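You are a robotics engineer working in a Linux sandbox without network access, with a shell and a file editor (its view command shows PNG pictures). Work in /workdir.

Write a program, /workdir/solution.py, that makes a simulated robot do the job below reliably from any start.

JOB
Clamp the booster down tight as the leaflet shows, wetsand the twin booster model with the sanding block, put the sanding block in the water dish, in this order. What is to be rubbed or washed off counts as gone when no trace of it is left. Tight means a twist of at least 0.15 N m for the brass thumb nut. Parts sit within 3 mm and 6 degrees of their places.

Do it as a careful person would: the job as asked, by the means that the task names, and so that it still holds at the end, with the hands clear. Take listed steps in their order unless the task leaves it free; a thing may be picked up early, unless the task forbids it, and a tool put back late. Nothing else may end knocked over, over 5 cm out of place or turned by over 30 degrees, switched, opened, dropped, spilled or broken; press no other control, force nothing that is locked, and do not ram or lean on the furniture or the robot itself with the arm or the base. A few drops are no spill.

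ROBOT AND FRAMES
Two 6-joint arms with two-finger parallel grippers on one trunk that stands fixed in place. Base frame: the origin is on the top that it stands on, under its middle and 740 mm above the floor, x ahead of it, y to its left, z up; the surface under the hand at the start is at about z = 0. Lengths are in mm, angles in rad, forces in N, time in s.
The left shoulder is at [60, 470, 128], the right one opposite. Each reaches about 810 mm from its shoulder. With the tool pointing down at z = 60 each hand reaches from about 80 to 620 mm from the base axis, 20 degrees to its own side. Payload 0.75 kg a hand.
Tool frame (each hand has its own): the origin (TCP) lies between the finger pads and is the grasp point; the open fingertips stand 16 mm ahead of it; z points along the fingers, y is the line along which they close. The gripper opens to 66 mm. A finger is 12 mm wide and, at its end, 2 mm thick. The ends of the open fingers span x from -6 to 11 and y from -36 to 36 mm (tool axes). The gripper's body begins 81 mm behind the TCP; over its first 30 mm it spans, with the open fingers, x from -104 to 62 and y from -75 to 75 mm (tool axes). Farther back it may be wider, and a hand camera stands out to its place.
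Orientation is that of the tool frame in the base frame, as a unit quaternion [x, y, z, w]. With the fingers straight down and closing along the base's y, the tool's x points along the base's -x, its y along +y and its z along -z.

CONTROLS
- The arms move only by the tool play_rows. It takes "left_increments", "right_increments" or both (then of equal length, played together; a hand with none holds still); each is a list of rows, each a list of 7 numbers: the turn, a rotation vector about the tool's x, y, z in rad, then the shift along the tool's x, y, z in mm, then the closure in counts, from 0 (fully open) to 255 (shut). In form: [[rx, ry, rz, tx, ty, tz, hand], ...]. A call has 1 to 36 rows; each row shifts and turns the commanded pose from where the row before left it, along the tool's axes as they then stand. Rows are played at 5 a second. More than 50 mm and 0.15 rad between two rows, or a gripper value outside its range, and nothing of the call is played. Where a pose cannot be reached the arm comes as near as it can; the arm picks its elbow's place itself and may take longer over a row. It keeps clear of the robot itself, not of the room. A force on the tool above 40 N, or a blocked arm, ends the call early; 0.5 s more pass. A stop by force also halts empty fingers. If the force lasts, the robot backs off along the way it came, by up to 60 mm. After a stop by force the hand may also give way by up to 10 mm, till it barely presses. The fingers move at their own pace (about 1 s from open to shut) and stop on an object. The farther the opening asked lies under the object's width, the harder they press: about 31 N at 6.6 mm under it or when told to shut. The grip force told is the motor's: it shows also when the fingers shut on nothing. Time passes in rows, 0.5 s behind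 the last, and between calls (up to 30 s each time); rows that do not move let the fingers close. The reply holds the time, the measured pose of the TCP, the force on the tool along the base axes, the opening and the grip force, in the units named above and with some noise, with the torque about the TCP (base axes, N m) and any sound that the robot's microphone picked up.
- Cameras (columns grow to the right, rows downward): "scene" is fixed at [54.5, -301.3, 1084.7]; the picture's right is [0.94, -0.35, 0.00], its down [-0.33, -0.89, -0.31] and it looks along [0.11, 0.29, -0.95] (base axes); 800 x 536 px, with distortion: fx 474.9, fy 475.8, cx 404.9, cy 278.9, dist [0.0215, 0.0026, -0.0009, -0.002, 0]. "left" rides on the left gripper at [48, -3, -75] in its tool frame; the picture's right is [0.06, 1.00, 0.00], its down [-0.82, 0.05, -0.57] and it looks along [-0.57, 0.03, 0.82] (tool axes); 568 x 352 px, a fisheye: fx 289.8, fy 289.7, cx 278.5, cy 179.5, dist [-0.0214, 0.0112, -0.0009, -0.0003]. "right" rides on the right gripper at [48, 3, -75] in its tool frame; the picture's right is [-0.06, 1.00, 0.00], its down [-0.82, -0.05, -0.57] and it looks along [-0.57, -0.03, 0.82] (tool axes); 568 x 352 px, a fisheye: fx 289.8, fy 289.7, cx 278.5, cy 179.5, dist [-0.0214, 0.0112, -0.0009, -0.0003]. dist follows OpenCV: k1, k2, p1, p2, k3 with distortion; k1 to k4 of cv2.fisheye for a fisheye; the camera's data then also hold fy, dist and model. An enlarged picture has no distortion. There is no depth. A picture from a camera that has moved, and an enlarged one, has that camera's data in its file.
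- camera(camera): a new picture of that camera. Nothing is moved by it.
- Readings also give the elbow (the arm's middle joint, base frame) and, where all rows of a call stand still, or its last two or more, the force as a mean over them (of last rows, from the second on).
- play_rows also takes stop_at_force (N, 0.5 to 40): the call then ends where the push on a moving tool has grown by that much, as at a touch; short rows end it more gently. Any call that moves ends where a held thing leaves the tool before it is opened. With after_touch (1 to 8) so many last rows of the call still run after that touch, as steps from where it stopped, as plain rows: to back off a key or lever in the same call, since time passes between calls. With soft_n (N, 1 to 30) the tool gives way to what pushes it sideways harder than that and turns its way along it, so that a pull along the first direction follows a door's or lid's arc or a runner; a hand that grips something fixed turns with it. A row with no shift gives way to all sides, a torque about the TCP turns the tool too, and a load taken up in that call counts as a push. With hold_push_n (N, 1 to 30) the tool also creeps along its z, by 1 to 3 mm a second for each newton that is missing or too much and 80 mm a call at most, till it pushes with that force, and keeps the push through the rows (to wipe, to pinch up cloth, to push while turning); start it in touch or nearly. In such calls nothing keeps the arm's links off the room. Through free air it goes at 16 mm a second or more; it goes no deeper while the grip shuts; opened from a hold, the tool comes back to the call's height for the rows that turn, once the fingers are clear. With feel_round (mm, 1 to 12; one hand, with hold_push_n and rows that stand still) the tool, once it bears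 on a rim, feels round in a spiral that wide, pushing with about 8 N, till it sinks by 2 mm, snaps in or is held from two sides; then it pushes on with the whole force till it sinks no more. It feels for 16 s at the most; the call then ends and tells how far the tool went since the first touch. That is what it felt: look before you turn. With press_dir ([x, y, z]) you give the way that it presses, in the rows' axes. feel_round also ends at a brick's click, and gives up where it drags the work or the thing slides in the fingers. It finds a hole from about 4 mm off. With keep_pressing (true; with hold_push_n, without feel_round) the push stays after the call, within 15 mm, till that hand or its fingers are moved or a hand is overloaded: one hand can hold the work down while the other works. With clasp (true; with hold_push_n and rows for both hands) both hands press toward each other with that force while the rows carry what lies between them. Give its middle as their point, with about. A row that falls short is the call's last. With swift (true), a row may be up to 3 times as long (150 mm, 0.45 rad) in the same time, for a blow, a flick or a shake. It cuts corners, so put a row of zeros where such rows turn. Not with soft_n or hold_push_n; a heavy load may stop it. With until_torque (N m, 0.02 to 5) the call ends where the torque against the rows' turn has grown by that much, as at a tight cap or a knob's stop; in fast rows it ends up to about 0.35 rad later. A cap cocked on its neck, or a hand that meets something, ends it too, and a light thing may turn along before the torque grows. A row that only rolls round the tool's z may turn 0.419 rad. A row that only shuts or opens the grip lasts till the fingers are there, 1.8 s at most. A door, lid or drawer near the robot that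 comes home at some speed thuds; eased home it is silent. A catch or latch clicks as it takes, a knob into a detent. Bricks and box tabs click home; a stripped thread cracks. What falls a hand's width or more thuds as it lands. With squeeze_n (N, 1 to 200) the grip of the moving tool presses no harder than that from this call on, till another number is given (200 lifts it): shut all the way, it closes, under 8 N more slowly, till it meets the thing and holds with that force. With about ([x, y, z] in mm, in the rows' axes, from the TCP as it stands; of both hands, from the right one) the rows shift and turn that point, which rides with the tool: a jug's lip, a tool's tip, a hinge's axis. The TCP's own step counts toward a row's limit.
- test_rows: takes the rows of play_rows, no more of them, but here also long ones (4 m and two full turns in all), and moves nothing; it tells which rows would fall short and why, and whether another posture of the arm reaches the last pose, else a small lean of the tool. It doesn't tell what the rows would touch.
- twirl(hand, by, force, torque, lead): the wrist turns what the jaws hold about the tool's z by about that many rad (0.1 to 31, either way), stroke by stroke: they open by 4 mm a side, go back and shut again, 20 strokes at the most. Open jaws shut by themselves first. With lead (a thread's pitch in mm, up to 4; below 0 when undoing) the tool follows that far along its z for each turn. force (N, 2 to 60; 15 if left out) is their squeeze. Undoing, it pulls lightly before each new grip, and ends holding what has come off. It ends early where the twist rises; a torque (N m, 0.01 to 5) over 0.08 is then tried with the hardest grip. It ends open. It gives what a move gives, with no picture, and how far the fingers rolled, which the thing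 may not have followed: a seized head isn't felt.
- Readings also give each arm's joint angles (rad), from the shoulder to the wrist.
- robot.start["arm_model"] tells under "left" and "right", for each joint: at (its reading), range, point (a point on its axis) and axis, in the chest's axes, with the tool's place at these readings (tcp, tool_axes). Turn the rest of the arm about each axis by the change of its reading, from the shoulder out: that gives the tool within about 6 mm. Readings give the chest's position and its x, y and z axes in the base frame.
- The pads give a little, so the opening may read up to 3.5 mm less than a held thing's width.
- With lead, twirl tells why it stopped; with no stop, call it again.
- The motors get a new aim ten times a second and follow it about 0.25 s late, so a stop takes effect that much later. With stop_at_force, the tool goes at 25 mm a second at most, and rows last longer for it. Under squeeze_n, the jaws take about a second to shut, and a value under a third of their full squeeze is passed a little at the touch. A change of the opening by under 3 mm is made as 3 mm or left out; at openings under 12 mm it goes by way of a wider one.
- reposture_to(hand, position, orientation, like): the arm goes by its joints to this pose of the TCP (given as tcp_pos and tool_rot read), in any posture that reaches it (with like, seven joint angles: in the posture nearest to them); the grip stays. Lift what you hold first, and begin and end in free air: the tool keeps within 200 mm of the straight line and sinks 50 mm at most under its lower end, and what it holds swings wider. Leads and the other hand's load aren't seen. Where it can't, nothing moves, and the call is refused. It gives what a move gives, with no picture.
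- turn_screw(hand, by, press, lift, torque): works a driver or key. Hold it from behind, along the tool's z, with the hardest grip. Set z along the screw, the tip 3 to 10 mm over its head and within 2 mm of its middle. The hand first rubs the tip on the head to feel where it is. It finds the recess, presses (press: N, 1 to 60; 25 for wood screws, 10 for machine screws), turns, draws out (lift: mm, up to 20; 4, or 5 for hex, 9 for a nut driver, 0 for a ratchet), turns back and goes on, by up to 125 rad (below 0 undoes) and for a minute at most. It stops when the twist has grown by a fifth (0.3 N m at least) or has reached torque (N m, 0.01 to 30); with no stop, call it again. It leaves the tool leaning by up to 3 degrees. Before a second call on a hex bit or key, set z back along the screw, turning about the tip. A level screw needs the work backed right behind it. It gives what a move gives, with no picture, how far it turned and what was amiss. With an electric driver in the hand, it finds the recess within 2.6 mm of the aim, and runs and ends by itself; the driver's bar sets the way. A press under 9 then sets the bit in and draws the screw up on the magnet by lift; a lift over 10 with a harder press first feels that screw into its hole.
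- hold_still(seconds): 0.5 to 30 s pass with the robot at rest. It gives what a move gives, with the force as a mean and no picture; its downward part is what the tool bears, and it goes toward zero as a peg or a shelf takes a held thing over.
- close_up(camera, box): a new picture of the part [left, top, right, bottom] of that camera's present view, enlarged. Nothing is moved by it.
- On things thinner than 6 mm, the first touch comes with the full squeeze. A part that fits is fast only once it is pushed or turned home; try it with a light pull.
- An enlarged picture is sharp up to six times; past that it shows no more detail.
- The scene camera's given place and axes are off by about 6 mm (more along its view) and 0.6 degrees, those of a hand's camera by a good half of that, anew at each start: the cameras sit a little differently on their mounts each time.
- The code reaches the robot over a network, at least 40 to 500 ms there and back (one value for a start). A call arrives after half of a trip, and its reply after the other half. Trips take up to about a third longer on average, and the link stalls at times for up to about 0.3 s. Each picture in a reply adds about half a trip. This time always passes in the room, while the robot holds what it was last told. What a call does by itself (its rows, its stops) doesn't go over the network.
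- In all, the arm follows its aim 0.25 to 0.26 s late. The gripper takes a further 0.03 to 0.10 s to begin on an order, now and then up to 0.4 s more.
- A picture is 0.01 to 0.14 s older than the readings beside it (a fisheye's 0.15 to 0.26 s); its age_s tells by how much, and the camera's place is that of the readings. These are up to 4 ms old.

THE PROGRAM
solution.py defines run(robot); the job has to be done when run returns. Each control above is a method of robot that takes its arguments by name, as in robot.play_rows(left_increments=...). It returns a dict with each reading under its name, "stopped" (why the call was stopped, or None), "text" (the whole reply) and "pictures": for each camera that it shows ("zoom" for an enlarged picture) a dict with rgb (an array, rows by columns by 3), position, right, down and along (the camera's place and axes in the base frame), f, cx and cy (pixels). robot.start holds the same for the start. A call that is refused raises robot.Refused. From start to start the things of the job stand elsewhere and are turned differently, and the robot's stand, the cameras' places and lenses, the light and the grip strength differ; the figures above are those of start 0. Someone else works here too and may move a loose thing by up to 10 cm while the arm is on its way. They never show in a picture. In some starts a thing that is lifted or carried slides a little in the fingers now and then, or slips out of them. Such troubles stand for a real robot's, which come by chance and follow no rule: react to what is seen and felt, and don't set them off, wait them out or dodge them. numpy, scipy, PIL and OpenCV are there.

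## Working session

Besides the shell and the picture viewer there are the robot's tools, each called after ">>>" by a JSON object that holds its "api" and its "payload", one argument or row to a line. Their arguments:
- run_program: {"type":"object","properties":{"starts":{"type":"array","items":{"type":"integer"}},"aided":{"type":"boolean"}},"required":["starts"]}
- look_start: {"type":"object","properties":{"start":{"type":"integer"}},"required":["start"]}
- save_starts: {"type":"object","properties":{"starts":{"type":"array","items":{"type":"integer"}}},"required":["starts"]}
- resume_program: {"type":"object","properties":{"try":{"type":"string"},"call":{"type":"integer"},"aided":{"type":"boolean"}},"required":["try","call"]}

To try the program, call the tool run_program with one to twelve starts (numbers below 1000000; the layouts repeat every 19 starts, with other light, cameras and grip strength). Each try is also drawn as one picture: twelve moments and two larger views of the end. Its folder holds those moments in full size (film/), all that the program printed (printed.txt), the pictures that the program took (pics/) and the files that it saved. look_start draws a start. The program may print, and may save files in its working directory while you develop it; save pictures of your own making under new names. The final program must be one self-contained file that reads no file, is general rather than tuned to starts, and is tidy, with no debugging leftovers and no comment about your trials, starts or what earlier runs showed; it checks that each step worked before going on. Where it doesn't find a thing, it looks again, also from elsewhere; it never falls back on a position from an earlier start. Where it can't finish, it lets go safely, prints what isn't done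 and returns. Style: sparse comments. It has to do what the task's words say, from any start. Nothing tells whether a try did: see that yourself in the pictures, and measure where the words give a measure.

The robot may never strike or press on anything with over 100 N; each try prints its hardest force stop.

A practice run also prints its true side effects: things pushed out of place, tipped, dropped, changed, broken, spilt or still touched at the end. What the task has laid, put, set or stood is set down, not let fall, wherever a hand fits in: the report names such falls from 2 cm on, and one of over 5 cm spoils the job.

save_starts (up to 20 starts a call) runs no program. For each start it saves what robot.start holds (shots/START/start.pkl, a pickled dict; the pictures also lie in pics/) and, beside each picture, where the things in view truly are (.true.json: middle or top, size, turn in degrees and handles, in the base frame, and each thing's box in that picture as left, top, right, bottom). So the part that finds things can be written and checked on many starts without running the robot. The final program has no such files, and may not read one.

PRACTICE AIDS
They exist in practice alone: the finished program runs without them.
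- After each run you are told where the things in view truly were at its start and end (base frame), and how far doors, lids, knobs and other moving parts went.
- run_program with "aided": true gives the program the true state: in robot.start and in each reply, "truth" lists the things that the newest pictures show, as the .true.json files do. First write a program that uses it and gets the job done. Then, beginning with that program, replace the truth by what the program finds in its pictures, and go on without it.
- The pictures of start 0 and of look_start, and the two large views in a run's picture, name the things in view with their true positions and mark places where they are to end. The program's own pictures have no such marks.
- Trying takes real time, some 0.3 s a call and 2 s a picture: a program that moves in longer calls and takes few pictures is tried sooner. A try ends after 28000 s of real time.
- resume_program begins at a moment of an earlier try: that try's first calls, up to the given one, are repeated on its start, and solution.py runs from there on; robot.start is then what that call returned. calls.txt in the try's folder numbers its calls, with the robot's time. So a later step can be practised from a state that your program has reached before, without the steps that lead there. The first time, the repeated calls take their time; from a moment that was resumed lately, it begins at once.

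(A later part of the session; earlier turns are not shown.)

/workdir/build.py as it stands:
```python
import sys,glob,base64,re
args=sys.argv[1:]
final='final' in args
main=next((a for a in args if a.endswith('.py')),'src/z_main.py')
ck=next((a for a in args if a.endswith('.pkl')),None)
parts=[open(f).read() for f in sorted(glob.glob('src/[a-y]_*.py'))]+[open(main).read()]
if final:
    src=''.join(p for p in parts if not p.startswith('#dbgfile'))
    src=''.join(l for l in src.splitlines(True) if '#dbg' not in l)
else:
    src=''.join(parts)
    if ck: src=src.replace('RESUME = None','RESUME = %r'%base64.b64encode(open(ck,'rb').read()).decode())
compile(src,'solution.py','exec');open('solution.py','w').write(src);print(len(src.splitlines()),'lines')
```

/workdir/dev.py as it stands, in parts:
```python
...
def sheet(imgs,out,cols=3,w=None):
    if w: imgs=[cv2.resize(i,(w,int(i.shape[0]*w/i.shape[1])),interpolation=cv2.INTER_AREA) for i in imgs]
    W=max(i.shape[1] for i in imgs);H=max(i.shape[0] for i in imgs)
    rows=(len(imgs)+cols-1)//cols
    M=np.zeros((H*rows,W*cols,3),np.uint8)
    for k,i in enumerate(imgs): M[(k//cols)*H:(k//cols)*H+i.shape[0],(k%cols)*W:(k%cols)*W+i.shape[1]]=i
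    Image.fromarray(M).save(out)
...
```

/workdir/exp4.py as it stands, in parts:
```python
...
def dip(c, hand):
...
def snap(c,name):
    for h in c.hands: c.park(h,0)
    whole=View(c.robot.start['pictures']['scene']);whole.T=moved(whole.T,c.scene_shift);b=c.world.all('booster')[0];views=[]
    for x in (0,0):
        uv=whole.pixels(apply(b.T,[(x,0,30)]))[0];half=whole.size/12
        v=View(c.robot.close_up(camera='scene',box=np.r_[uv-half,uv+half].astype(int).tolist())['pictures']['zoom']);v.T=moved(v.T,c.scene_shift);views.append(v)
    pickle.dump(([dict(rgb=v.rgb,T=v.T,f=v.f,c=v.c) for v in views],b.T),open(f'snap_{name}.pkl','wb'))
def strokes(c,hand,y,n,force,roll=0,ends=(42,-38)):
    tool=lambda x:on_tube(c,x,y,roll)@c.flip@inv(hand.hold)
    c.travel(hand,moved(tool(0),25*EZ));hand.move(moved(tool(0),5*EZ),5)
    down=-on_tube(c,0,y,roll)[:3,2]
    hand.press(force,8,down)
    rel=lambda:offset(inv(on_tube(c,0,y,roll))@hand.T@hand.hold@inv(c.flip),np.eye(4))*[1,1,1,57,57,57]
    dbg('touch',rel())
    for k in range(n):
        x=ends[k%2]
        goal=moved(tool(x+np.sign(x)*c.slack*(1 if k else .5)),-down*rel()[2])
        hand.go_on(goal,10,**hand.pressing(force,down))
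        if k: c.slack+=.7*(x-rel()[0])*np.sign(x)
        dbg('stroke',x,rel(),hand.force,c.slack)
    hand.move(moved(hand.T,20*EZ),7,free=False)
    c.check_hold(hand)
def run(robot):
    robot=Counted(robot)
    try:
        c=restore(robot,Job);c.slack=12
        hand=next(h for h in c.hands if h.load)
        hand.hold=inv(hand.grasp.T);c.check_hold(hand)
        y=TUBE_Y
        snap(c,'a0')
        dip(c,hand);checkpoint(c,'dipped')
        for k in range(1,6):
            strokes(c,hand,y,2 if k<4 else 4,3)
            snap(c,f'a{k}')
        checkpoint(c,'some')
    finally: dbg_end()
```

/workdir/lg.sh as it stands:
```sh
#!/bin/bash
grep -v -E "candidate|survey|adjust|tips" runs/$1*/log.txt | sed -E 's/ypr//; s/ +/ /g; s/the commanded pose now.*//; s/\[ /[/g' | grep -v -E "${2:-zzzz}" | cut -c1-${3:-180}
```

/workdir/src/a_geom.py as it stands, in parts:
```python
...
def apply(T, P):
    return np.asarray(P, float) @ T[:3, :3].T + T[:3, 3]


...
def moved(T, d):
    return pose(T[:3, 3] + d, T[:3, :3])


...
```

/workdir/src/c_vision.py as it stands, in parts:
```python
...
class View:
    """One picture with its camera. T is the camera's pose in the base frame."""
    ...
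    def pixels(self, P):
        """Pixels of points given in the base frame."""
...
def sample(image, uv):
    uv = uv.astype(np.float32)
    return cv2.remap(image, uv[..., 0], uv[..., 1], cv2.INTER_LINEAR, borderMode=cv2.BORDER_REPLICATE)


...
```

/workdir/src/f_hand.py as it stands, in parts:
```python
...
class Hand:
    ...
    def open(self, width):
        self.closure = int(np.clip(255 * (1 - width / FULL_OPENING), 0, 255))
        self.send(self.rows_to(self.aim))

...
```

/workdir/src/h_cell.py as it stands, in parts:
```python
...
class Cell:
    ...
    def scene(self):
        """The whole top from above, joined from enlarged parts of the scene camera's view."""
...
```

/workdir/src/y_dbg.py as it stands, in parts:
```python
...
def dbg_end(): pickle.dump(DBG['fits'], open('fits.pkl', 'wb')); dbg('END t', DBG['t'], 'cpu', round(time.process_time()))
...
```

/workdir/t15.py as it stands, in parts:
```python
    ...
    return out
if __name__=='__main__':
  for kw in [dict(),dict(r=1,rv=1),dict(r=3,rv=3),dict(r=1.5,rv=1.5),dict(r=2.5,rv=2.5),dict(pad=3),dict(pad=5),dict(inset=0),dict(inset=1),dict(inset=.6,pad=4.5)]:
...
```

```bash
cd /workdir && ./lg.sh 026 hold_push 220; cat runs/026*/printed.txt; cat > snap.py <<'E'
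from dev import *
def unroll(d,T,y,k=5):
    xs=np.arange(-85,85,1/k);ss=np.arange(16,-16,-1/k);X,S=np.meshgrid(xs,ss)
    P=apply(T,np.stack([X,y+15*np.sin(S/15),15+15*np.cos(S/15)],-1))
    v=View(dict(rgb=d['rgb'],position=d['T'][:3,3],right=d['T'][:3,0],down=d['T'][:3,1],along=d['T'][:3,2],f=d['f'][0],fy=d['f'][1],cx=d['c'][0],cy=d['c'][1]))
    return sample(v.rgb.astype(np.float32).mean(2),v.pixels(P))
def band(g,k=5):
    g=np.log(g+10);g=cv2.GaussianBlur(g,(0,0),.3*k)
    return g-cv2.blur(g,(14*k,1))
if __name__=='__main__':
    ims=[]
    for p in sys.argv[1:]:
        ds,T=pickle.load(open(p,'rb'))
        for y in (22.5,-22.5):
            im=np.clip(128+band(np.mean([unroll(d,T,y) for d in ds],0))*1800,0,255).astype(np.uint8);im=np.dstack([im]*3)
            cv2.putText(im,os.path.basename(p)[5:-4]+f' y={y}',(5,15),0,.5,(255,0,0),1)
            for x in range(-80,81,20): cv2.putText(im,str(x),(int((x+85)*5),158),0,.4,(255,0,0),1)
            ims.append(im)
    sheet(ims,'v/m.png',2)
E
python snap.py runs/026*/snap_a*.pkl
```

```text
[587] fit block 0.89/0.77 hold [-1.3 0. -0.8 -0.2 -0. -0.1]
[596] fit dish 0.68/0.67 [259.7 -377. 10.6] [0.5 0.4 -0.2] moved [-1.1 2.4 2.1]
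[597] dipped [259.1 -378.1 17.8] [-0.2, 0.9, 2.4]
[600] CHECKPOINT dipped t 1416.0 cpu 1
[605] touch [-1.4 -2. -1. -0.2 0.2 -0.6]
[606] stroke 42 [40.9 2.9 -0.5 0.1 -0. -0.7] [5.2, 5.2, 5.8] 12
[607] stroke -38 [-35.1 -5.9 -1.5 -0.3 -0.3 1.2] [-6.9, -4.4, 5.2] 14.054709167848749
[609] fit block 0.80/0.77 hold [-1.5 -0. -1. -0.3 -1.1 0. ]
[620] touch [0.3 -0.6 -0.6 0.1 0.1 -0. ]
[621] stroke 42 [42.1 1.1 0.1 0.3 0.3 -0.9] [5.6, 4.5, 4.9] 14.054709167848749
[622] stroke -38 [-39.8 -2.5 -1.9 -0.1 -0.5 1.4] [-5.4, -5.7, 5.4] 12.778680085158909
[624] fit block 0.80/0.76 hold [-1.6 0. -1. -0.3 -1.1 -0.1]
[635] touch [0. -0.1 -1. 0.2 -0. -0.2]
[636] stroke 42 [41.3 0.8 -0.3 0.1 0.4 -0.3] [5.0, 4.9, 5.0] 12.778680085158909
[637] stroke -38 [-36.3 -4.8 -1.5 -0.2 -0.5 0.9] [-7.5, -4.8, 6.4] 13.97526400590134
[639] fit block 0.80/0.76 hold [-1.7 0.1 -1. -0.5 -1.7 -0.2]
[650] touch [-0.9 -0.7 -1.2 0.1 0. -0.4]
[651] stroke 42 [40.9 2.6 -0.3 0.2 0.2 -0.7] [5.6, 4.7, 5.3] 13.97526400590134
[652] stroke -38 [-36.4 -5.6 -1.8 -0.2 -0.5 1.4] [-8.2, -4.1, 6.0] 15.064562411108973
[653] stroke 42 [41.6 2.6 -0.4 0.1 0.5 -1.6] [5.7, 6.3, 5.3] 15.323692325791638
[654] stroke -38 [-37.8 -5.5 -1.3 0.1 -0.5 1.4] [-6.7, -3.9, 6.0] 15.442798024763736
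[656] fit block 0.79/0.76 hold [-1.9 0.1 -1.2 -0.3 -2.5 -0.1]
[667] touch [0.2 0.3 -0.9 0.2 -0.1 0. ]
[668] stroke 42 [42.3 1.7 -0.1 0.1 0.4 -0.8] [6.0, 5.6, 5.5] 15.442798024763736
[669] stroke -38 [-39.1 -5. -1.5 -0.6 -0.3 1. ] [-7.8, -5.2, 7.0] 14.663695210941148
[670] stroke 42 [42.3 2.7 -0.2 0.3 0.1 -1.1] [6.1, 6.0, 4.9] 14.48207263657609
[671] stroke -38 [-38.3 -4.7 -1.6 0.1 -0.4 1.2] [-8.5, -4.9, 5.9] 14.27807457411794
[673] fit block 0.82/0.76 hold [-2. 0. -1.4 -0.3 -3.2 -0. ]
[679] CHECKPOINT some t 1563.5 cpu 2
[679] END t 1563.5 cpu 2
```

View /workdir/v/m.png

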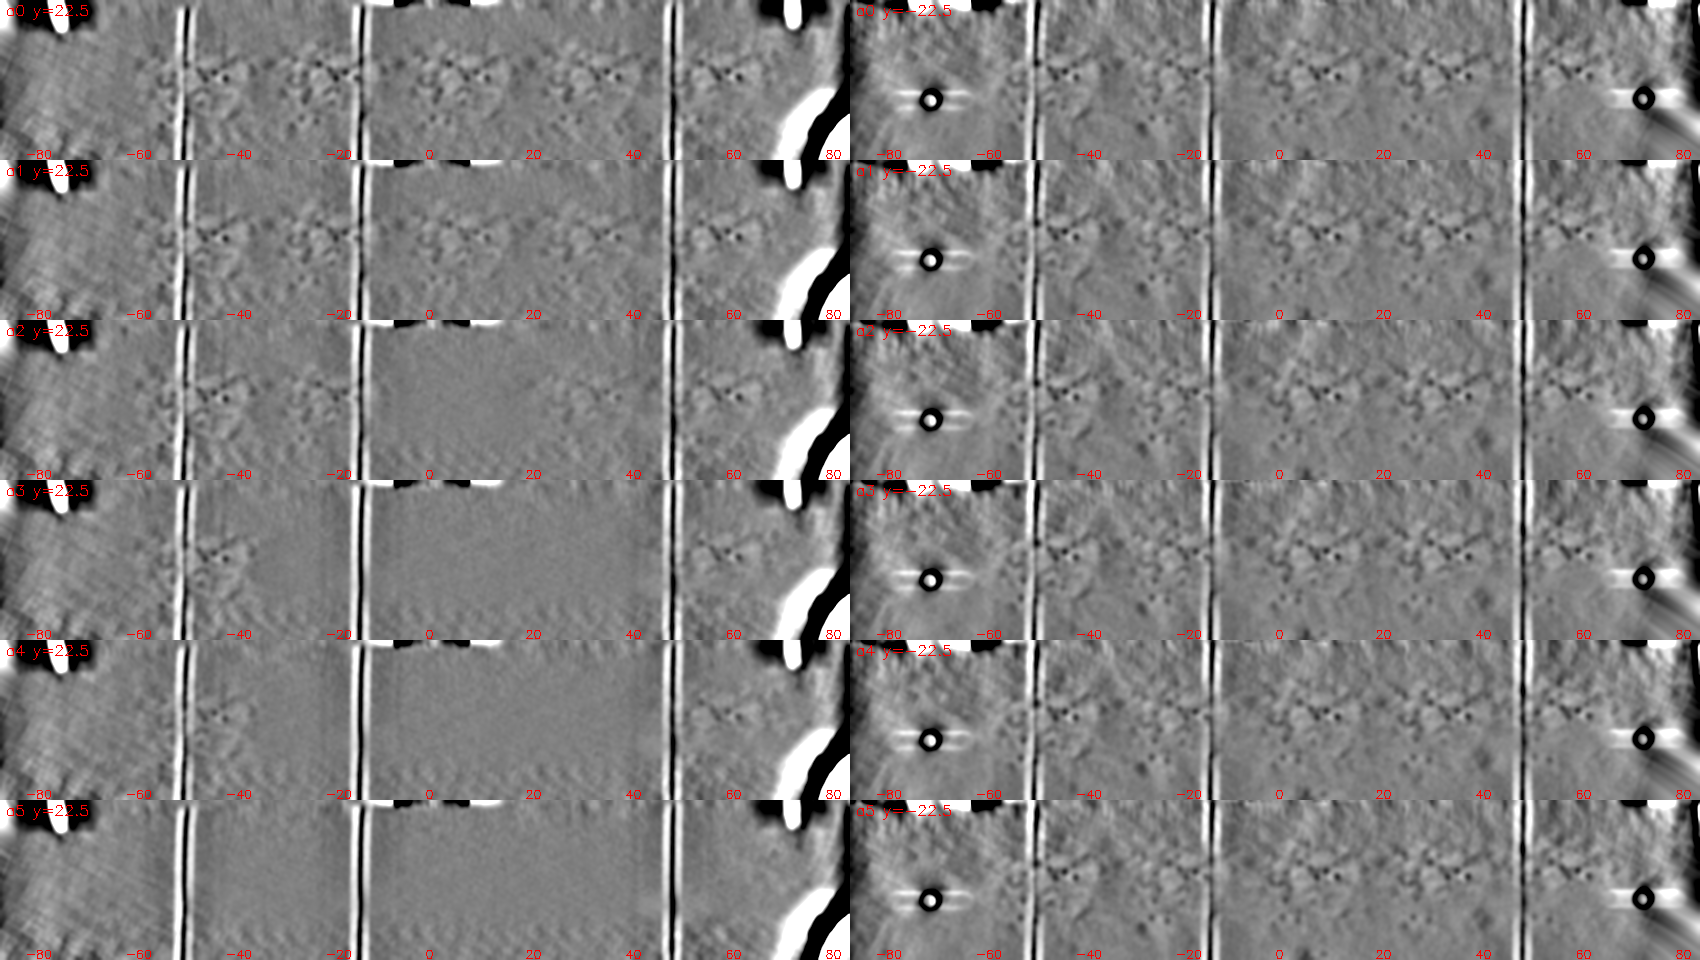

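```bash
cd /workdir && python - <<'E'
import json,glob
print([ [round(v) for v in json.load(open(sorted(glob.glob(f'shots/{s}/**/*scene.json',recursive=True))[0]))['position']] for s in list(range(22))+[38,39,40]])
s=open('/workdir/exp4.py').read()
s=s[:s.index("        snap(c,'a0')")]+'''        strokes(c,hand,y,6,3);snap(c,'b1dry')
        dip(c,hand)
        strokes(c,hand,-y,4,1);snap(c,'b2F1')
        dip(c,hand)
        strokes(c,hand,y,4,6);snap(c,'b3F6')
        strokes(c,hand,-y,16,2,ends=(12,-4));snap(c,'b4dryout')
        strokes(c,hand,-y,10,2,ends=(44,22));snap(c,'b5')
        strokes(c,hand,-y,10,2,ends=(-20,-42));snap(c,'b6')
    finally: dbg_end()
'''
s=s.replace("np.sign(x)*c.slack","(1,-1)[k%2]*c.slack").replace("(x-rel()[0])*np.sign(x)","(x-rel()[0])*(1,-1)[k%2]")
s=s.replace("def strokes(c,hand,y,n,force,roll=0,ends=(42,-38)):\n","def strokes(c,hand,y,n,force,roll=0,ends=(42,-38)):\n    x0=np.mean(ends)\n").replace("moved(tool(0),","moved(tool(x0),")
open('/workdir/exp5.py','w').write(s)
E
python build.py exp5.py runs/025_start1/ck_586.pkl
```

```text
[[54, -301, 1085], [112, 17, 1075], [-8, -229, 1058], [-134, -92, 1066], [-127, -186, 1399], [72, -98, 1079], [-55, -381, 1401], [105, -129, 1062], [60, -354, 1045], [68, -105, 1052], [-52, -73, 1386], [92, -267, 1099], [70, -33, 1066], [69, -144, 1040], [117, 9, 1063], [-61, 139, 1400], [-51, -286, 1368], [48, 45, 1099], [107, -371, 1044], [-55, -448, 1389], [-74, -128, 1014], [20, 34, 1100], [16, -192, 1105], [-62, 74, 1392], [54, -61, 1101]]
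1656 lines
```

>>> {"api": "resume_program", "payload": {
  "try": "025_start1",
  "call": 586,
  "aided": true
}}

```text
start 1: the program ran to its end; ended at 1640 s after 145 calls; force stops 0; side effects: harm booked: primer damage (booster, law work: 0 to 5); wet block is still touched; picture: runs/027_start1/film.png
truly, at the start (base frame, mm): cradle plate middle [275.0, -152.0, 51.0], turned 1.0 degrees; twin booster model middle [425.0, 200.0, 24.0], turned -90.0 degrees; blue saddle middle [242.0, 98.0, 19.0], turned -47.0 degrees; blue saddle middle [265.0, 174.0, 19.0], turned -89.0 degrees; blue saddle middle [272.0, 239.0, 19.0], turned -153.0 degrees; orange clamp bar middle [155.0, 215.0, 11.0], turned -32.0 degrees; orange clamp bar middle [243.0, 351.0, 15.0], turned 36.0 degrees; brass thumb nut middle [487.0, 4.0, 16.0], turned -114.0 degrees; brass thumb nut middle [425.0, -386.0, 16.0], turned -151.0 degrees; sanding block middle [120.0, -261.0, 12.0], turned 139.0 degrees; wet dish top [260.0, -376.0, 13.0], turned -22.0 degrees; sanding board middle [360.0, -50.0, 4.0], turned -90.0 degrees; water dish middle [260.0, -376.0, 24.0], turned -22.0 degrees; cradle leaflet middle [635.0, -50.0, 133.0], turned -90.0 degrees
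truly, at the end (base frame, mm): cradle plate middle [274.0, -155.0, 51.0], turned 2.0 degrees; twin booster model middle [274.0, -155.0, 52.0], turned -178.0 degrees; blue saddle middle [275.0, -155.0, 33.0], turned -178.0 degrees; blue saddle middle [181.0, -158.0, 32.0], turned -178.0 degrees; blue saddle middle [369.0, -153.0, 34.0], turned -178.0 degrees; orange clamp bar middle [181.0, -158.0, 68.0], turned 1.0 degrees; orange clamp bar middle [369.0, -152.0, 70.0], turned 2.0 degrees; brass thumb nut middle [180.0, -158.0, 86.0], turned 167.0 degrees; brass thumb nut middle [368.0, -152.0, 88.0], turned 102.0 degrees; sanding block middle [277.0, -471.0, 185.0], turned 0.0 degrees; wet dish top [260.0, -376.0, 13.0], turned -22.0 degrees; water dish middle [260.0, -376.0, 24.0], turned -22.0 degrees; folded blue t-shirt middle [387.0, 540.0, 31.0], turned -89.0 degrees; folded blue t-shirt middle [397.0, 544.0, 10.0], turned -91.0 degrees
```

```bash
cd /workdir && ./lg.sh 027 hold_push 120 | cut -c1-75 | paste - - | column -t -s$'\t' | head -50; python snap.py runs/027*/snap_b*.pkl
```

```text
bash: column: command not found
```

View /workdir/v/m.png

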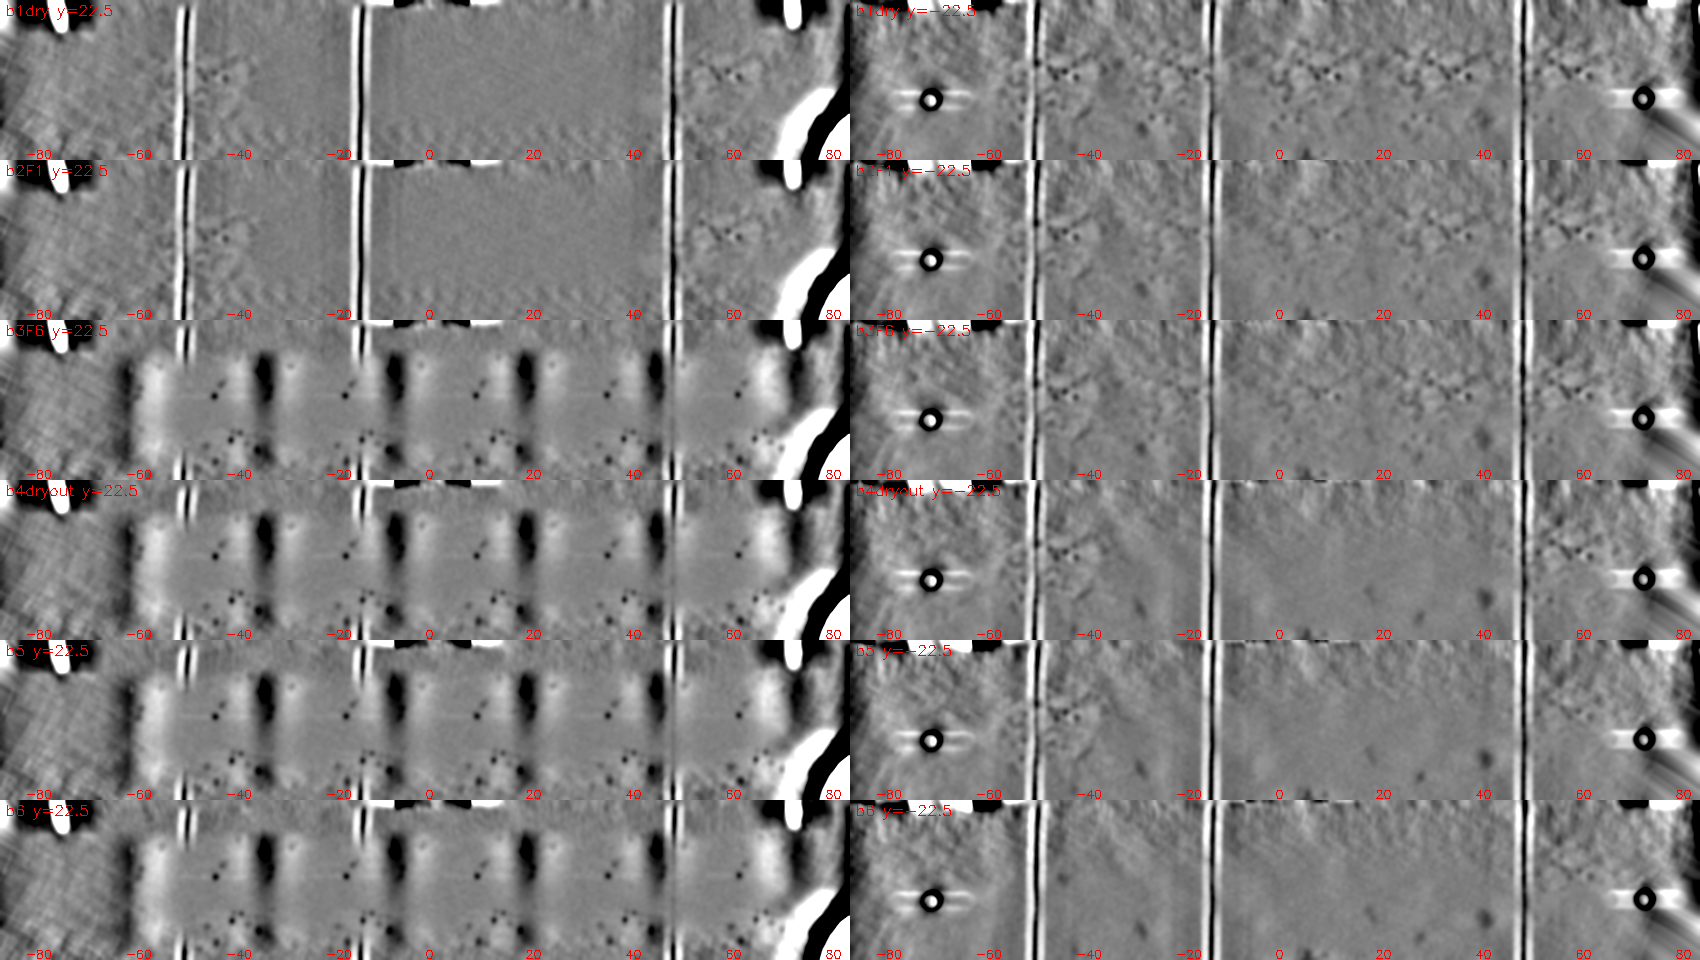

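```bash
cd /workdir && ./lg.sh 027 hold_push 120 | cut -c1-72 | sed -E 's/ [0-9.]+$//' | paste - - | head -50; python - <<'E'
from dev import *
ims=[]
for n in ('b2F1','b6'):
    ds,T=pickle.load(open(f'runs/027_start1/snap_{n}.pkl','rb'));ims.append(ds[0]['rgb'])
sheet(ims,'v/m.png',2)
E
```

```text
[587] fit block 0.89/0.76 hold [-1.2 0. -0.8 -0.1 -0. -0.1]	[592] touch [2.9 0. -1. 0.1 0.2 0.2]
[593] stroke 42 [40.7 1. 0. 0.3 0.3 -0.8] [6.2, 4.0, 5.6]	[594] stroke -38 [-33.4 -5.5 -1.7 -0.7 -0.8 1.4] [-7.4, -4.5, 5.1]
[595] stroke 42 [41.5 2.4 0. 0.5 0.5 -1.6] [6.1, 6.3, 5.3]	[596] stroke -38 [-39.4 -5.2 -1.8 -0.5 -0.4 1.7] [-7.0, -4.6, 5.3]
[597] stroke 42 [42.6 2.2 -0.1 0.1 0.6 -1.4] [6.0, 4.8, 6.0]	[598] stroke -38 [-37. -4.7 -1.7 -0.1 -0.7 1.3] [-7.2, -3.8, 5.3]
[600] fit block 0.82/0.77 hold [-1.3 0.1 -1.1 -0.6 0.1 -0.3]	[610] fit dish 0.68/0.65 [260. -377. 10.5] [0.4 0.2 -0.1] moved [-0.7
[611] dipped [260.2 -376.3 18.7] [0.0, 0.1, 2.5]	[619] touch [1.6 -0.2 1.2 0.1 0.4 -0.2]
[620] stroke 42 [41.9 2.2 -0.1 0.4 0.1 -0.6] [5.5, 4.0, 2.7]	[621] stroke -38 [-37.4 -5.6 -1.2 -0.2 -0.5 1.3] [-6.6, -5.5, 2.7]
[622] stroke 42 [43. 2.5 -0. -0.1 0.2 -1. ] [4.5, 5.6, 3.7]	[623] stroke -38 [-38.2 -4.4 -1.4 -0.2 -0.1 0.6] [-7.1, -5.1, 5.0]
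[625] fit block 0.79/0.77 hold [-1.5 0.1 -0.9 -0.4 -0.7 -0.2]	[635] fit dish 0.67/0.65 [260. -376.7 10.5] [0.6 0.2 -0.2] moved [-0.
[636] dipped [260.4 -374.6 17.5] [-0.1, 0.0, 2.7]	[644] touch [2.2 -0.7 -1.1 -0.4 0.1 0.3]
[645] stroke 42 [37.5 1.1 -0.5 -0.4 0.8 -1.6] [6.8, 3.3, 8.8]	[646] stroke -38 [-30.8 -8.1 -1.6 0.2 -1.2 2.2] [-9.3, -5.1, 9.1]
[647] stroke 42 [40.2 4.3 -0.1 0.2 1.1 -2. ] [5.7, 3.9, 8.0]	[648] stroke -38 [-38.2 -7.7 -1.8 0.2 -0.8 2.2] [-8.7, -4.5, 10.0]
[650] fit block 0.75/0.76 hold [-1.9 0.1 -1.4 -0.4 -2. -0.1]	[661] touch [3.9 0.6 -0.6 0. -0. 0.1]
[662] stroke 12 [13.8 1.6 -0.2 0.2 0.4 -1.1] [7.1, 5.5, 5.9]	[663] stroke -4 [-10.9 -2.2 -0.8 0. -0.2 1.4] [-3.7, -4.7, 5.9]
[664] stroke 12 [15.2 1.2 -0.2 0.1 -0.1 -0.9] [6.3, 5.5, 4.8]	[665] stroke -4 [-4.6 -2. -0.9 -0. -0.2 1. ] [-5.6, -5.1, 5.5]
[666] stroke 12 [12.1 0.9 -0.3 -0.5 0.4 -1.2] [6.8, 5.7, 6.0]	[667] stroke -4 [-4.8 -0.8 -0.7 0.3 -0. 1.2] [-4.1, -6.4, 3.6]
[668] stroke 12 [11.8 1. -0.5 0.2 0.2 -1.3] [6.5, 5.6, 5.6]	[669] stroke -4 [-2.9 -1.7 -1.1 0.1 -0.5 1.1] [-4.6, -7.0, 4.1]
[670] stroke 12 [12.4 0.4 -0.3 -0.3 0.4 -1.3] [6.0, 4.7, 6.2]	[671] stroke -4 [-2.6 -2.1 -0.9 0.1 -0.6 1. ] [-5.4, -7.3, 4.4]
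[672] stroke 12 [10.4 0.8 -0.3 -0.2 0.6 -1.1] [6.6, 6.1, 6.1]	[673] stroke -4 [-2.9 -1.3 -1.1 0.3 -0.6 1. ] [-6.5, -6.4, 4.3]
[674] stroke 12 [12.6 1.4 -0.4 -0.2 0.5 -1. ] [6.4, 5.2, 6.3]	[675] stroke -4 [-4.7 -1.7 -1.2 0.3 -0.4 1.5] [-4.4, -6.6, 4.1]
[676] stroke 12 [13.3 0.9 -0.5 -0. 0.3 -1.3] [5.8, 6.3, 4.9]	[677] stroke -4 [-3.8 -2.5 -0.9 -0.2 -0.5 1. ] [-5.8, -8.0, 5.6]
[679] fit block 0.82/0.76 hold [-2. 0.1 -1.5 -0.3 -2.2 -0.1]	[690] touch [32.5 0. -0.1 0.1 0.2 -0.2]
[691] stroke 44 [43.9 0.6 -0.1 0.2 0. -0.8] [5.5, 5.8, 3.7]	[692] stroke 22 [23.4 -2.3 -0.4 0.1 -0.5 1.2] [-6.6, -6.6, 6.3]
[693] stroke 44 [43.4 1.7 0.1 -0.2 0.6 -1.4] [6.0, 5.6, 6.2]	[694] stroke 22 [21.3 -1.2 -0.2 0.3 -0.9 1.1] [-6.0, -7.5, 5.9]
[695] stroke 44 [44.3 0.6 0.3 -0.2 0.6 -1. ] [5.5, 6.9, 6.4]	[696] stroke 22 [21.8 -1.8 -0.6 -0.2 -0.5 1.1] [-6.2, -6.5, 6.8]
[697] stroke 44 [43.9 1.4 0.1 0.1 0.5 -1. ] [6.2, 6.0, 5.7]	[698] stroke 22 [20.7 -0.8 -0.6 0.1 -0. 1.5] [-6.1, -6.6, 5.6]
[699] stroke 44 [44.1 0. 0. 0. 0.1 -1.6] [5.9, 5.5, 3.7]	[700] stroke 22 [23.9 -2.7 -0.6 -0.1 -0.4 1.3] [-6.0, -6.3, 6.0]
[702] fit block 0.79/0.76 hold [-2.1 0. -1.5 -0.1 -2.5 -0.1]	[713] touch [-31.3 -0.9 -1.1 -0.4 0. -0.2]
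[714] stroke -20 [-20.6 2.3 -0.7 0.2 0.6 -1.2] [7.3, 5.8, 6.0]	[715] stroke -42 [-42.3 -3.8 -1.5 0.2 -0.6 1.5] [-8.5, -5.8, 4.1]
[716] stroke -20 [-19.6 3.3 -0.8 -0.2 0.5 -1.4] [6.0, 6.8, 6.0]	[717] stroke -42 [-42.5 -2.8 -1.6 0.1 -0.4 1.5] [-6.9, -7.2, 5.7]
[718] stroke -20 [-19.8 2. -0.9 0.1 0.1 -1.2] [6.4, 6.3, 5.5]	[719] stroke -42 [-43.8 -2.4 -1.4 0.1 -0.1 1.2] [-4.6, -5.4, 5.4]
[720] stroke -20 [-19.4 1.6 -1. 0.1 0.3 -1.3] [7.3, 4.3, 5.5]	[721] stroke -42 [-38.8 -3.8 -1.7 0.1 -0.3 1. ] [-8.2, -7.6, 5.6]
[722] stroke -20 [-20.2 2.8 -0.9 -0.4 0.1 -0.7] [6.5, 6.3, 5.4]	[723] stroke -42 [-42.5 -3.5 -1.5 0.1 -0.4 0.9] [-7.2, -6.9, 6.0]
[725] fit block 0.77/0.76 hold [-2.1 0.1 -1.6 -0.2 -2.7 -0.1]	[731] END t 1639.7 cpu
```

View /workdir/v/m.png

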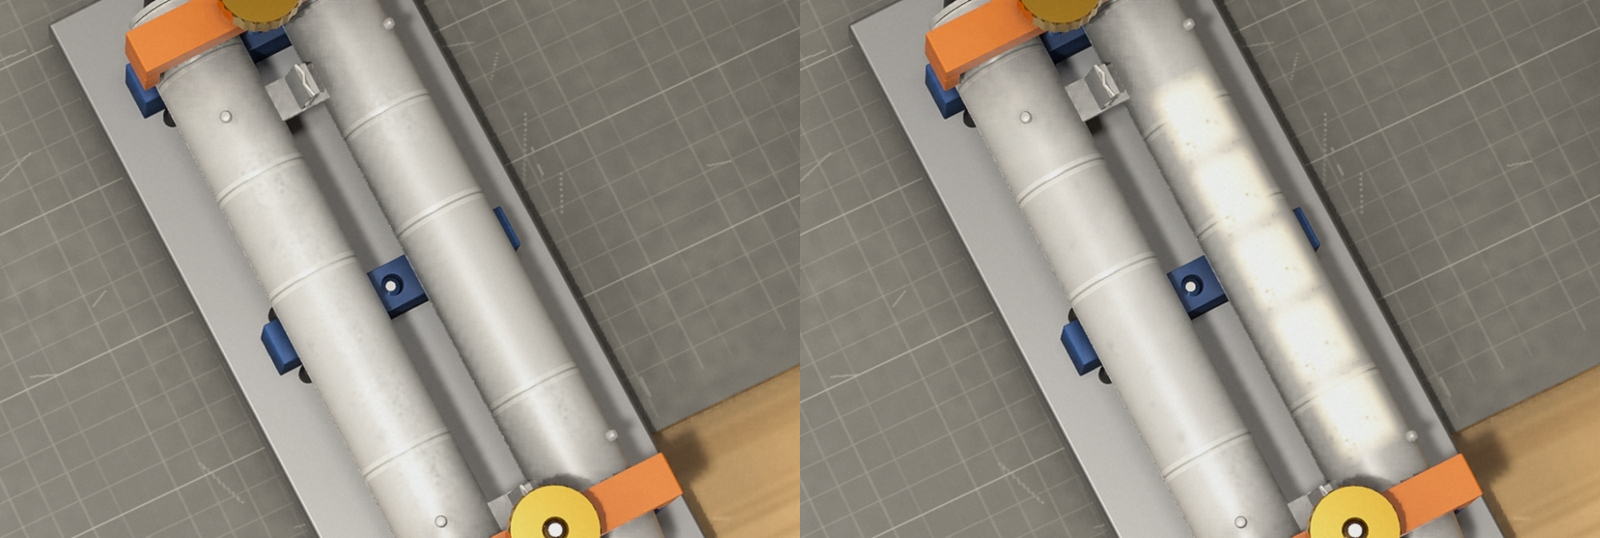

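```bash
cd /workdir && python - <<'E'
s=open('/workdir/exp5.py').read()
s=s[:s.index("        strokes(c,hand,y,6,3);snap(c,'b1dry')")]+'''        snap(c,'c0');dip(c,hand)
        strokes(c,hand,y,6,4);strokes(c,hand,-y,4,1,ends=(46,-43));snap(c,'c1')
        strokes(c,hand,y,4,4.7);strokes(c,hand,-y,4,1,ends=(46,-43));snap(c,'c2')
        strokes(c,hand,y,4,5.4);strokes(c,hand,-y,6,1,ends=(46,-43));snap(c,'c3')
        strokes(c,hand,-y,6,1,ends=(46,-43));snap(c,'c4')
        strokes(c,hand,-y,70,1,ends=(46,-43));snap(c,'c5')
    finally: dbg_end()
'''
open('/workdir/exp5.py','w').write(s)
E
python build.py exp5.py runs/025_start1/ck_586.pkl
```

```text
1654 lines
```

>>> {"api": "resume_program", "payload": {
  "try": "025_start1",
  "call": 586,
  "aided": true
}}

```text
start 1: the program ran to its end; ended at 1858 s after 207 calls; force stops 0; side effects: harm booked: primer damage (booster, law work: 0 to 7); wet block is still touched; picture: runs/028_start1/film.png
truly, at the start (base frame, mm): cradle plate middle [275.0, -152.0, 51.0], turned 1.0 degrees; twin booster model middle [425.0, 200.0, 24.0], turned -90.0 degrees; blue saddle middle [242.0, 98.0, 19.0], turned -47.0 degrees; blue saddle middle [265.0, 174.0, 19.0], turned -89.0 degrees; blue saddle middle [272.0, 239.0, 19.0], turned -153.0 degrees; orange clamp bar middle [155.0, 215.0, 11.0], turned -32.0 degrees; orange clamp bar middle [243.0, 351.0, 15.0], turned 36.0 degrees; brass thumb nut middle [487.0, 4.0, 16.0], turned -114.0 degrees; brass thumb nut middle [425.0, -386.0, 16.0], turned -151.0 degrees; sanding block middle [120.0, -261.0, 12.0], turned 139.0 degrees; wet dish top [260.0, -376.0, 13.0], turned -22.0 degrees; sanding board middle [360.0, -50.0, 4.0],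 turned -90.0 degrees; water dish middle [260.0, -376.0, 24.0], turned -22.0 degrees; cradle leaflet middle [635.0, -50.0, 133.0], turned -90.0 degrees
truly, at the end (base frame, mm): cradle plate middle [274.0, -155.0, 51.0], turned 2.0 degrees; twin booster model middle [273.0, -156.0, 52.0], turned -178.0 degrees; blue saddle middle [274.0, -156.0, 33.0], turned -178.0 degrees; blue saddle middle [180.0, -158.0, 32.0], turned -178.0 degrees; blue saddle middle [368.0, -153.0, 34.0], turned -178.0 degrees; orange clamp bar middle [180.0, -158.0, 68.0], turned 1.0 degrees; orange clamp bar middle [368.0, -152.0, 70.0], turned 2.0 degrees; brass thumb nut middle [180.0, -158.0, 86.0], turned 167.0 degrees; brass thumb nut middle [368.0, -152.0, 88.0], turned 102.0 degrees; sanding block middle [279.0, -471.0, 185.0], turned 0.0 degrees; wet dish top [260.0, -376.0, 13.0], turned -22.0 degrees; water dish middle [260.0, -376.0, 24.0], turned -22.0 degrees; folded blue t-shirt middle [387.0, 540.0, 31.0], turned -89.0 degrees; folded blue t-shirt middle [397.0, 544.0, 10.0], turned -91.0 degrees
```

```bash
cd /workdir && python snap.py runs/028*/snap_c*.pkl;  ./lg.sh 028 hold_push 120 | cut -c1-72 | sed -E 's/ [0-9.]+$//' | paste - - | head -30
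```

```text
[587] fit block 0.89/0.76 hold [-1.2 0. -0.8 -0.1 -0. -0.1]	[596] fit dish 0.68/0.66 [259.8 -377. 10.4] [0.7 0.3 -0.2] moved [-1.
[597] dipped [259. -377.5 18.5] [0.7, 1.1, 3.2]	[605] touch [1.2 -0.9 -1.1 0. 0.2 -0.1]
[606] stroke 42 [39.4 1.6 -0.4 0.1 0.2 -1.2] [6.5, 4.7, 6.7]	[607] stroke -38 [-34.2 -5.4 -1.5 -0.1 -0.7 1.2] [-8.0, -4.4, 4.9]
[608] stroke 42 [41.2 3.4 -0.2 -0. 0.3 -1.1] [6.8, 5.6, 6.8]	[609] stroke -38 [-36.8 -5.9 -1.8 -0.3 -0.3 1.1] [-7.0, -5.1, 5.2]
[610] stroke 42 [41.5 3.5 -0.4 0.2 0.7 -1. ] [6.2, 4.3, 6.7]	[611] stroke -38 [-38.3 -5.3 -1.7 -0.2 -0.4 1.2] [-7.5, -5.1, 7.6]
[613] fit block 0.80/0.77 hold [-1.5 0.1 -1. -0.3 -0.9 -0.2]	[619] touch [2.8 -0.1 2.7 0. -0.2 -0.1]
[620] stroke 46 [48.4 1.2 0.2 0.6 -0. -0.3] [4.5, 5.7, 3.2]	[621] stroke -43 [-45. -2.3 -1.3 -0.2 -0.1 1.2] [-7.9, -7.4, 2.9]
[622] stroke 46 [47.2 0.3 0.4 0. 0.5 -1.4] [3.5, 4.8, 3.8]	[623] stroke -43 [-45. -3.1 -1.7 -0.3 -0.3 1.3] [-5.5, -4.7, 3.7]
[625] fit block 0.78/0.77 hold [-1.7 0.1 -1. -0.3 -1.1 -0.1]	[636] touch [2.8 -0.3 -1.2 -0.1 0. 0.2]
[637] stroke 42 [38.3 1.2 -0.5 0.1 0.4 -1.3] [7.4, 5.9, 6.5]	[638] stroke -38 [-30.7 -6.6 -1.5 0.2 -0.7 1.8] [-8.4, -4.6, 7.9]
[639] stroke 42 [40.4 3.8 -0.1 -0.1 0.9 -1.7] [5.9, 5.2, 8.2]	[640] stroke -38 [-38.5 -5.9 -1.8 -0.1 -0.7 1.6] [-7.7, -6.1, 8.1]
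[642] fit block 0.77/0.76 hold [-1.9 0.1 -1.3 -0.5 -2. -0.2]	[648] touch [2.1 1.6 2. 0. -0.1 -0.3]
[649] stroke 46 [47. 1.8 0.2 0.2 0.4 -0.5] [5.8, 5.7, 3.7]	[650] stroke -43 [-45. -2.9 -1.7 -0.1 -0.6 1.1] [-9.1, -8.1, 5.8]
[651] stroke 46 [46.3 1. 0.2 0. 0.5 -1.1] [5.6, 4.8, 2.8]	[652] stroke -43 [-45.1 -1.7 -1.5 0.3 -0.2 1.1] [-7.7, -8.9, 5.0]
[654] fit block 0.77/0.76 hold [-2. 0.1 -1.4 -0.3 -2.1 -0. ]	[665] touch [1.8 -0.6 -1.1 -0.2 0. -0.1]
[666] stroke 42 [39.5 0.9 -0.5 -0.2 0.6 -1.4] [7.8, 3.9, 9.5]	[667] stroke -38 [-32.9 -8.4 -1.7 0.2 -0.7 1.9] [-9.0, -5.3, 9.7]
[668] stroke 42 [41.4 4.6 -0.1 -0. 1. -1.7] [7.7, 4.9, 9.3]	[669] stroke -38 [-38.1 -7.2 -1.3 0.2 -0.9 2.3] [-8.1, -3.6, 7.5]
[671] fit block 0.79/0.76 hold [-2.2 0.1 -1.6 -0.4 -2.9 -0.1]	[677] touch [1.7 0.8 2.6 -0.1 0. -0.3]
[678] stroke 46 [48.4 2.4 0.4 0.3 0.3 -0.6] [5.6, 5.3, 2.7]	[679] stroke -43 [-45. -3.3 -1.5 0.3 -1.1 1.2] [-10.6, -8.6, 6.8]
[680] stroke 46 [45.4 0.7 0.4 -0.4 1.1 -1.3] [5.1, 5.7, 4.9]	[681] stroke -43 [-45.2 -3.3 -1.6 0.2 -0.8 1. ] [-7.4, -8.3, 4.9]
[682] stroke 46 [47.3 1.4 0.1 -0.2 0.6 -0.8] [5.0, 5.3, 4.6]	[683] stroke -43 [-45.1 -2.6 -1.7 0.2 -0.3 1. ] [-8.1, -7.9, 4.4]
[685] fit block 0.77/0.76 hold [-2.3 0.1 -1.7 -0.2 -2.9 -0. ]	[696] touch [1.6 0.4 0.8 -0.2 -0.1 -0.3]
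[697] stroke 46 [45.2 0. 0.3 0.4 0.4 -0.8] [6.4, 5.9, 5.2]	[698] stroke -43 [-42.6 -4.4 -1.5 -0.1 -0.4 1.4] [-6.1, -4.7, 3.9]
[699] stroke 46 [47.5 2.4 0.1 0.4 0.2 -1. ] [5.2, 4.3, 3.0]	[700] stroke -43 [-45.1 -1.5 -1.8 -0.2 -0.2 1. ] [-7.7, -7.4, 4.4]
[701] stroke 46 [46.7 0.2 0.1 0.4 0.4 -1. ] [4.1, 6.4, 4.3]	[702] stroke -43 [-42.2 -5. -1.5 -0.7 -0.2 1. ] [-6.6, -5.5, 3.8]
[704] fit block 0.76/0.76 hold [-2.4 0.1 -1.8 -0.3 -3.2 0. ]	[715] touch [1.8 -0. 0.8 0.2 -0.3 -0.1]
[716] stroke 46 [43.8 1.3 0.3 0.3 0.5 -1. ] [4.0, 6.1, 3.6]	[717] stroke -43 [-42.5 -2.2 -1.5 0. -0.2 1.4] [-5.0, -5.2, 3.5]
[718] stroke 46 [46.5 0. 0.2 -0. 0.2 -1.2] [5.7, 6.2, 3.2]	[719] stroke -43 [-42.2 -3.3 -1.6 -0.3 -0.3 0.9] [-6.9, -6.4, 4.3]
[720] stroke 46 [45.5 2. 0.2 0.2 0.2 -0.7] [5.0, 6.5, 4.0]	[721] stroke -43 [-43.9 -3.9 -1.6 -0.4 -0. 0.7] [-6.4, -5.7, 4.2]
[722] stroke 46 [46.9 2.5 -0.1 0.4 0.2 -0.8] [5.1, 5.5, 4.0]	[723] stroke -43 [-42.3 -4.2 -1.5 -0.3 -0.3 1.2] [-5.8, -5.3, 3.8]
```

View /workdir/v/m.png

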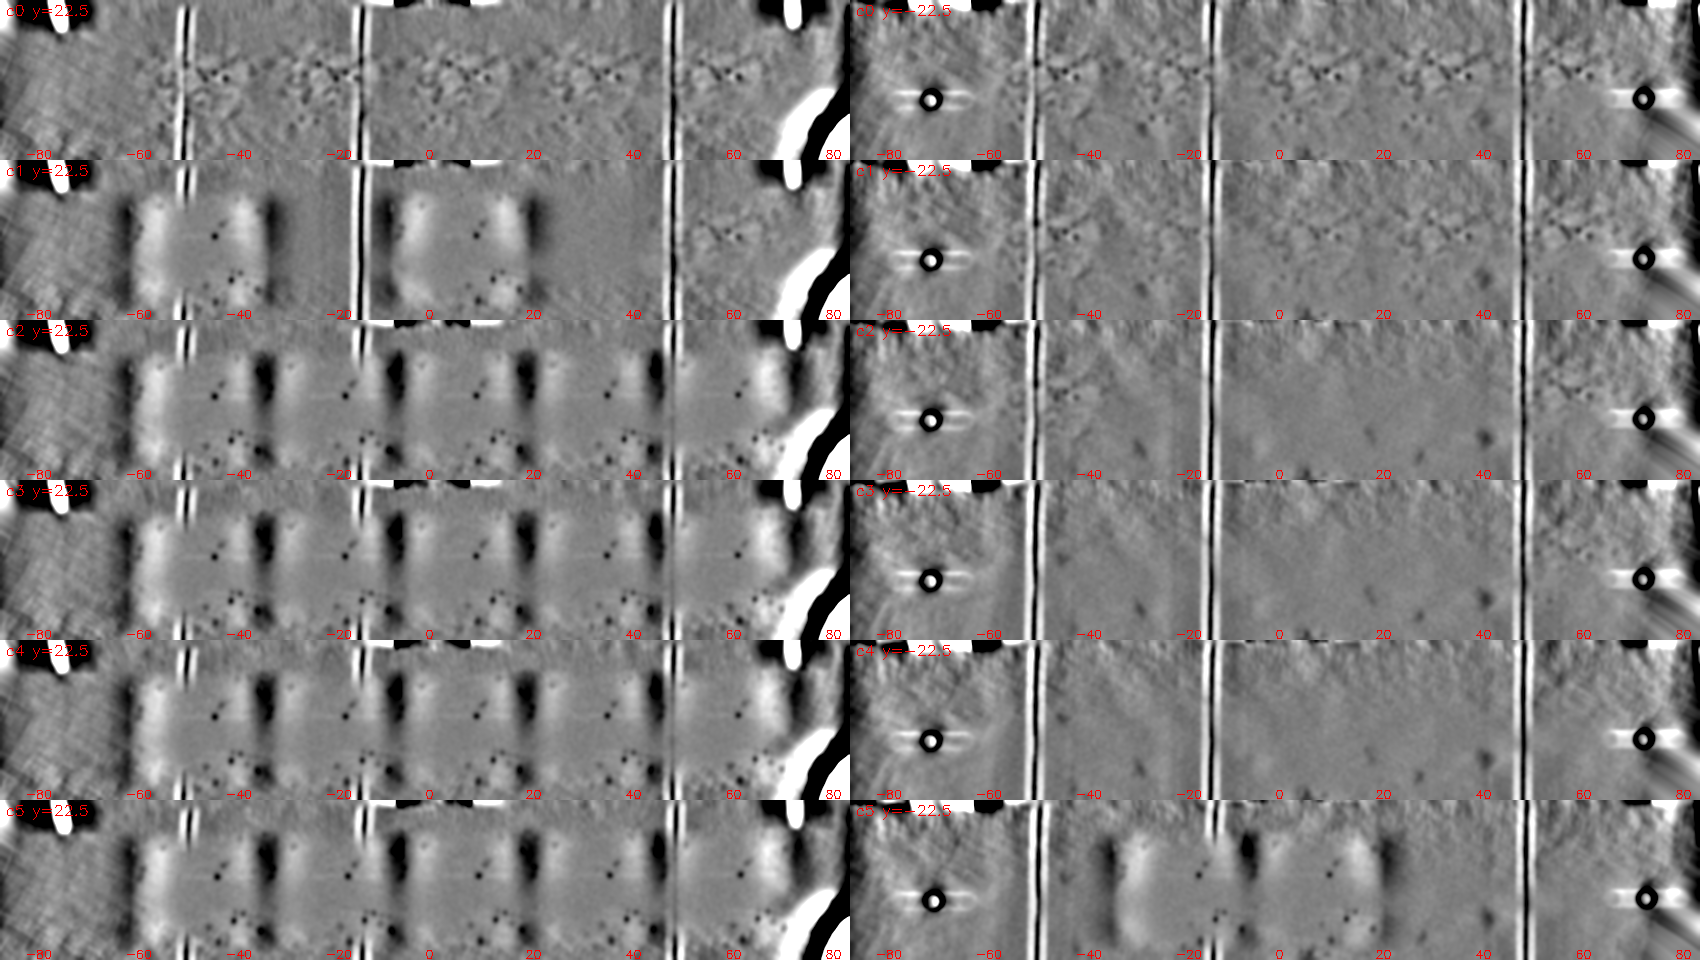

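```bash
cd /workdir && python - <<'E'
import re,numpy as np
L=[l for l in open('runs/028_start1/log.txt') if 'stroke' in l][-70:]
A=np.array([[float(v) for v in re.findall(r'-?\d+\.?\d*',l.split('stroke')[1])][:10] for l in L])
np.set_printoptions(precision=1,suppress=True,linewidth=200)
for k in (0,1):
    print('x',A[k::2,1]);print('fz',A[k::2,9]);print('z',A[k::2,3].mean(),A[k::2,3].std())
s=open('/workdir/exp5.py').read()
s=s[:s.index("        snap(c,'c0')")]+'''        for k in range(1,7):
            dip(c,hand)
            strokes(c,hand,y,30,1,ends=(20,-12));snap(c,f'd{k}')
    finally: dbg_end()
'''
open('/workdir/exp5.py','w').write(s)
E
python build.py exp5.py runs/025_start1/ck_586.pkl
```

```text
x [43.8 46.5 45.5 46.9 45.1 46.3 45.7 46.2 45.6 47.4 46.5 44.6 46.  46.9 44.5 48.  44.3 47.1 46.9 45.2 46.6 45.4 45.8 46.  44.4 47.4 47.  45.1 46.4 46.3 46.2 46.1 46.1 46.  46.4]
fz [ 3.6  3.2  4.   4.   3.7  4.1  3.5  3.3  3.7  2.8  3.8  3.8  3.8  3.6  5.3  3.8  2.2 -0.6  3.7  3.9  3.3  3.6  4.6  3.6  5.4  4.3  3.1  2.7  4.   4.2  3.1  5.   3.1  4.1  3.1]
z -0.008571428571428575 0.14999319712464784
x [-42.5 -42.2 -43.9 -42.3 -42.2 -43.5 -41.9 -43.4 -45.  -42.  -42.  -42.2 -44.  -43.4 -43.5 -42.2 -42.8 -42.1 -43.8 -42.5 -43.2 -44.2 -41.9 -42.6 -43.4 -43.1 -43.9 -42.1 -43.2 -42.6 -42.2 -42.3 -44.5
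 -43.4 -42.2]
fz [3.5 4.3 4.2 3.8 3.7 3.  3.9 3.9 4.1 4.2 4.2 3.5 4.  3.7 3.2 3.8 3.2 3.7 3.7 3.8 4.3 2.7 3.9 4.4 3.9 4.6 4.4 4.3 3.1 4.  4.1 4.3 3.2 3.1 4.4]
z -1.5285714285714285 0.12322204944484474
1651 lines
```

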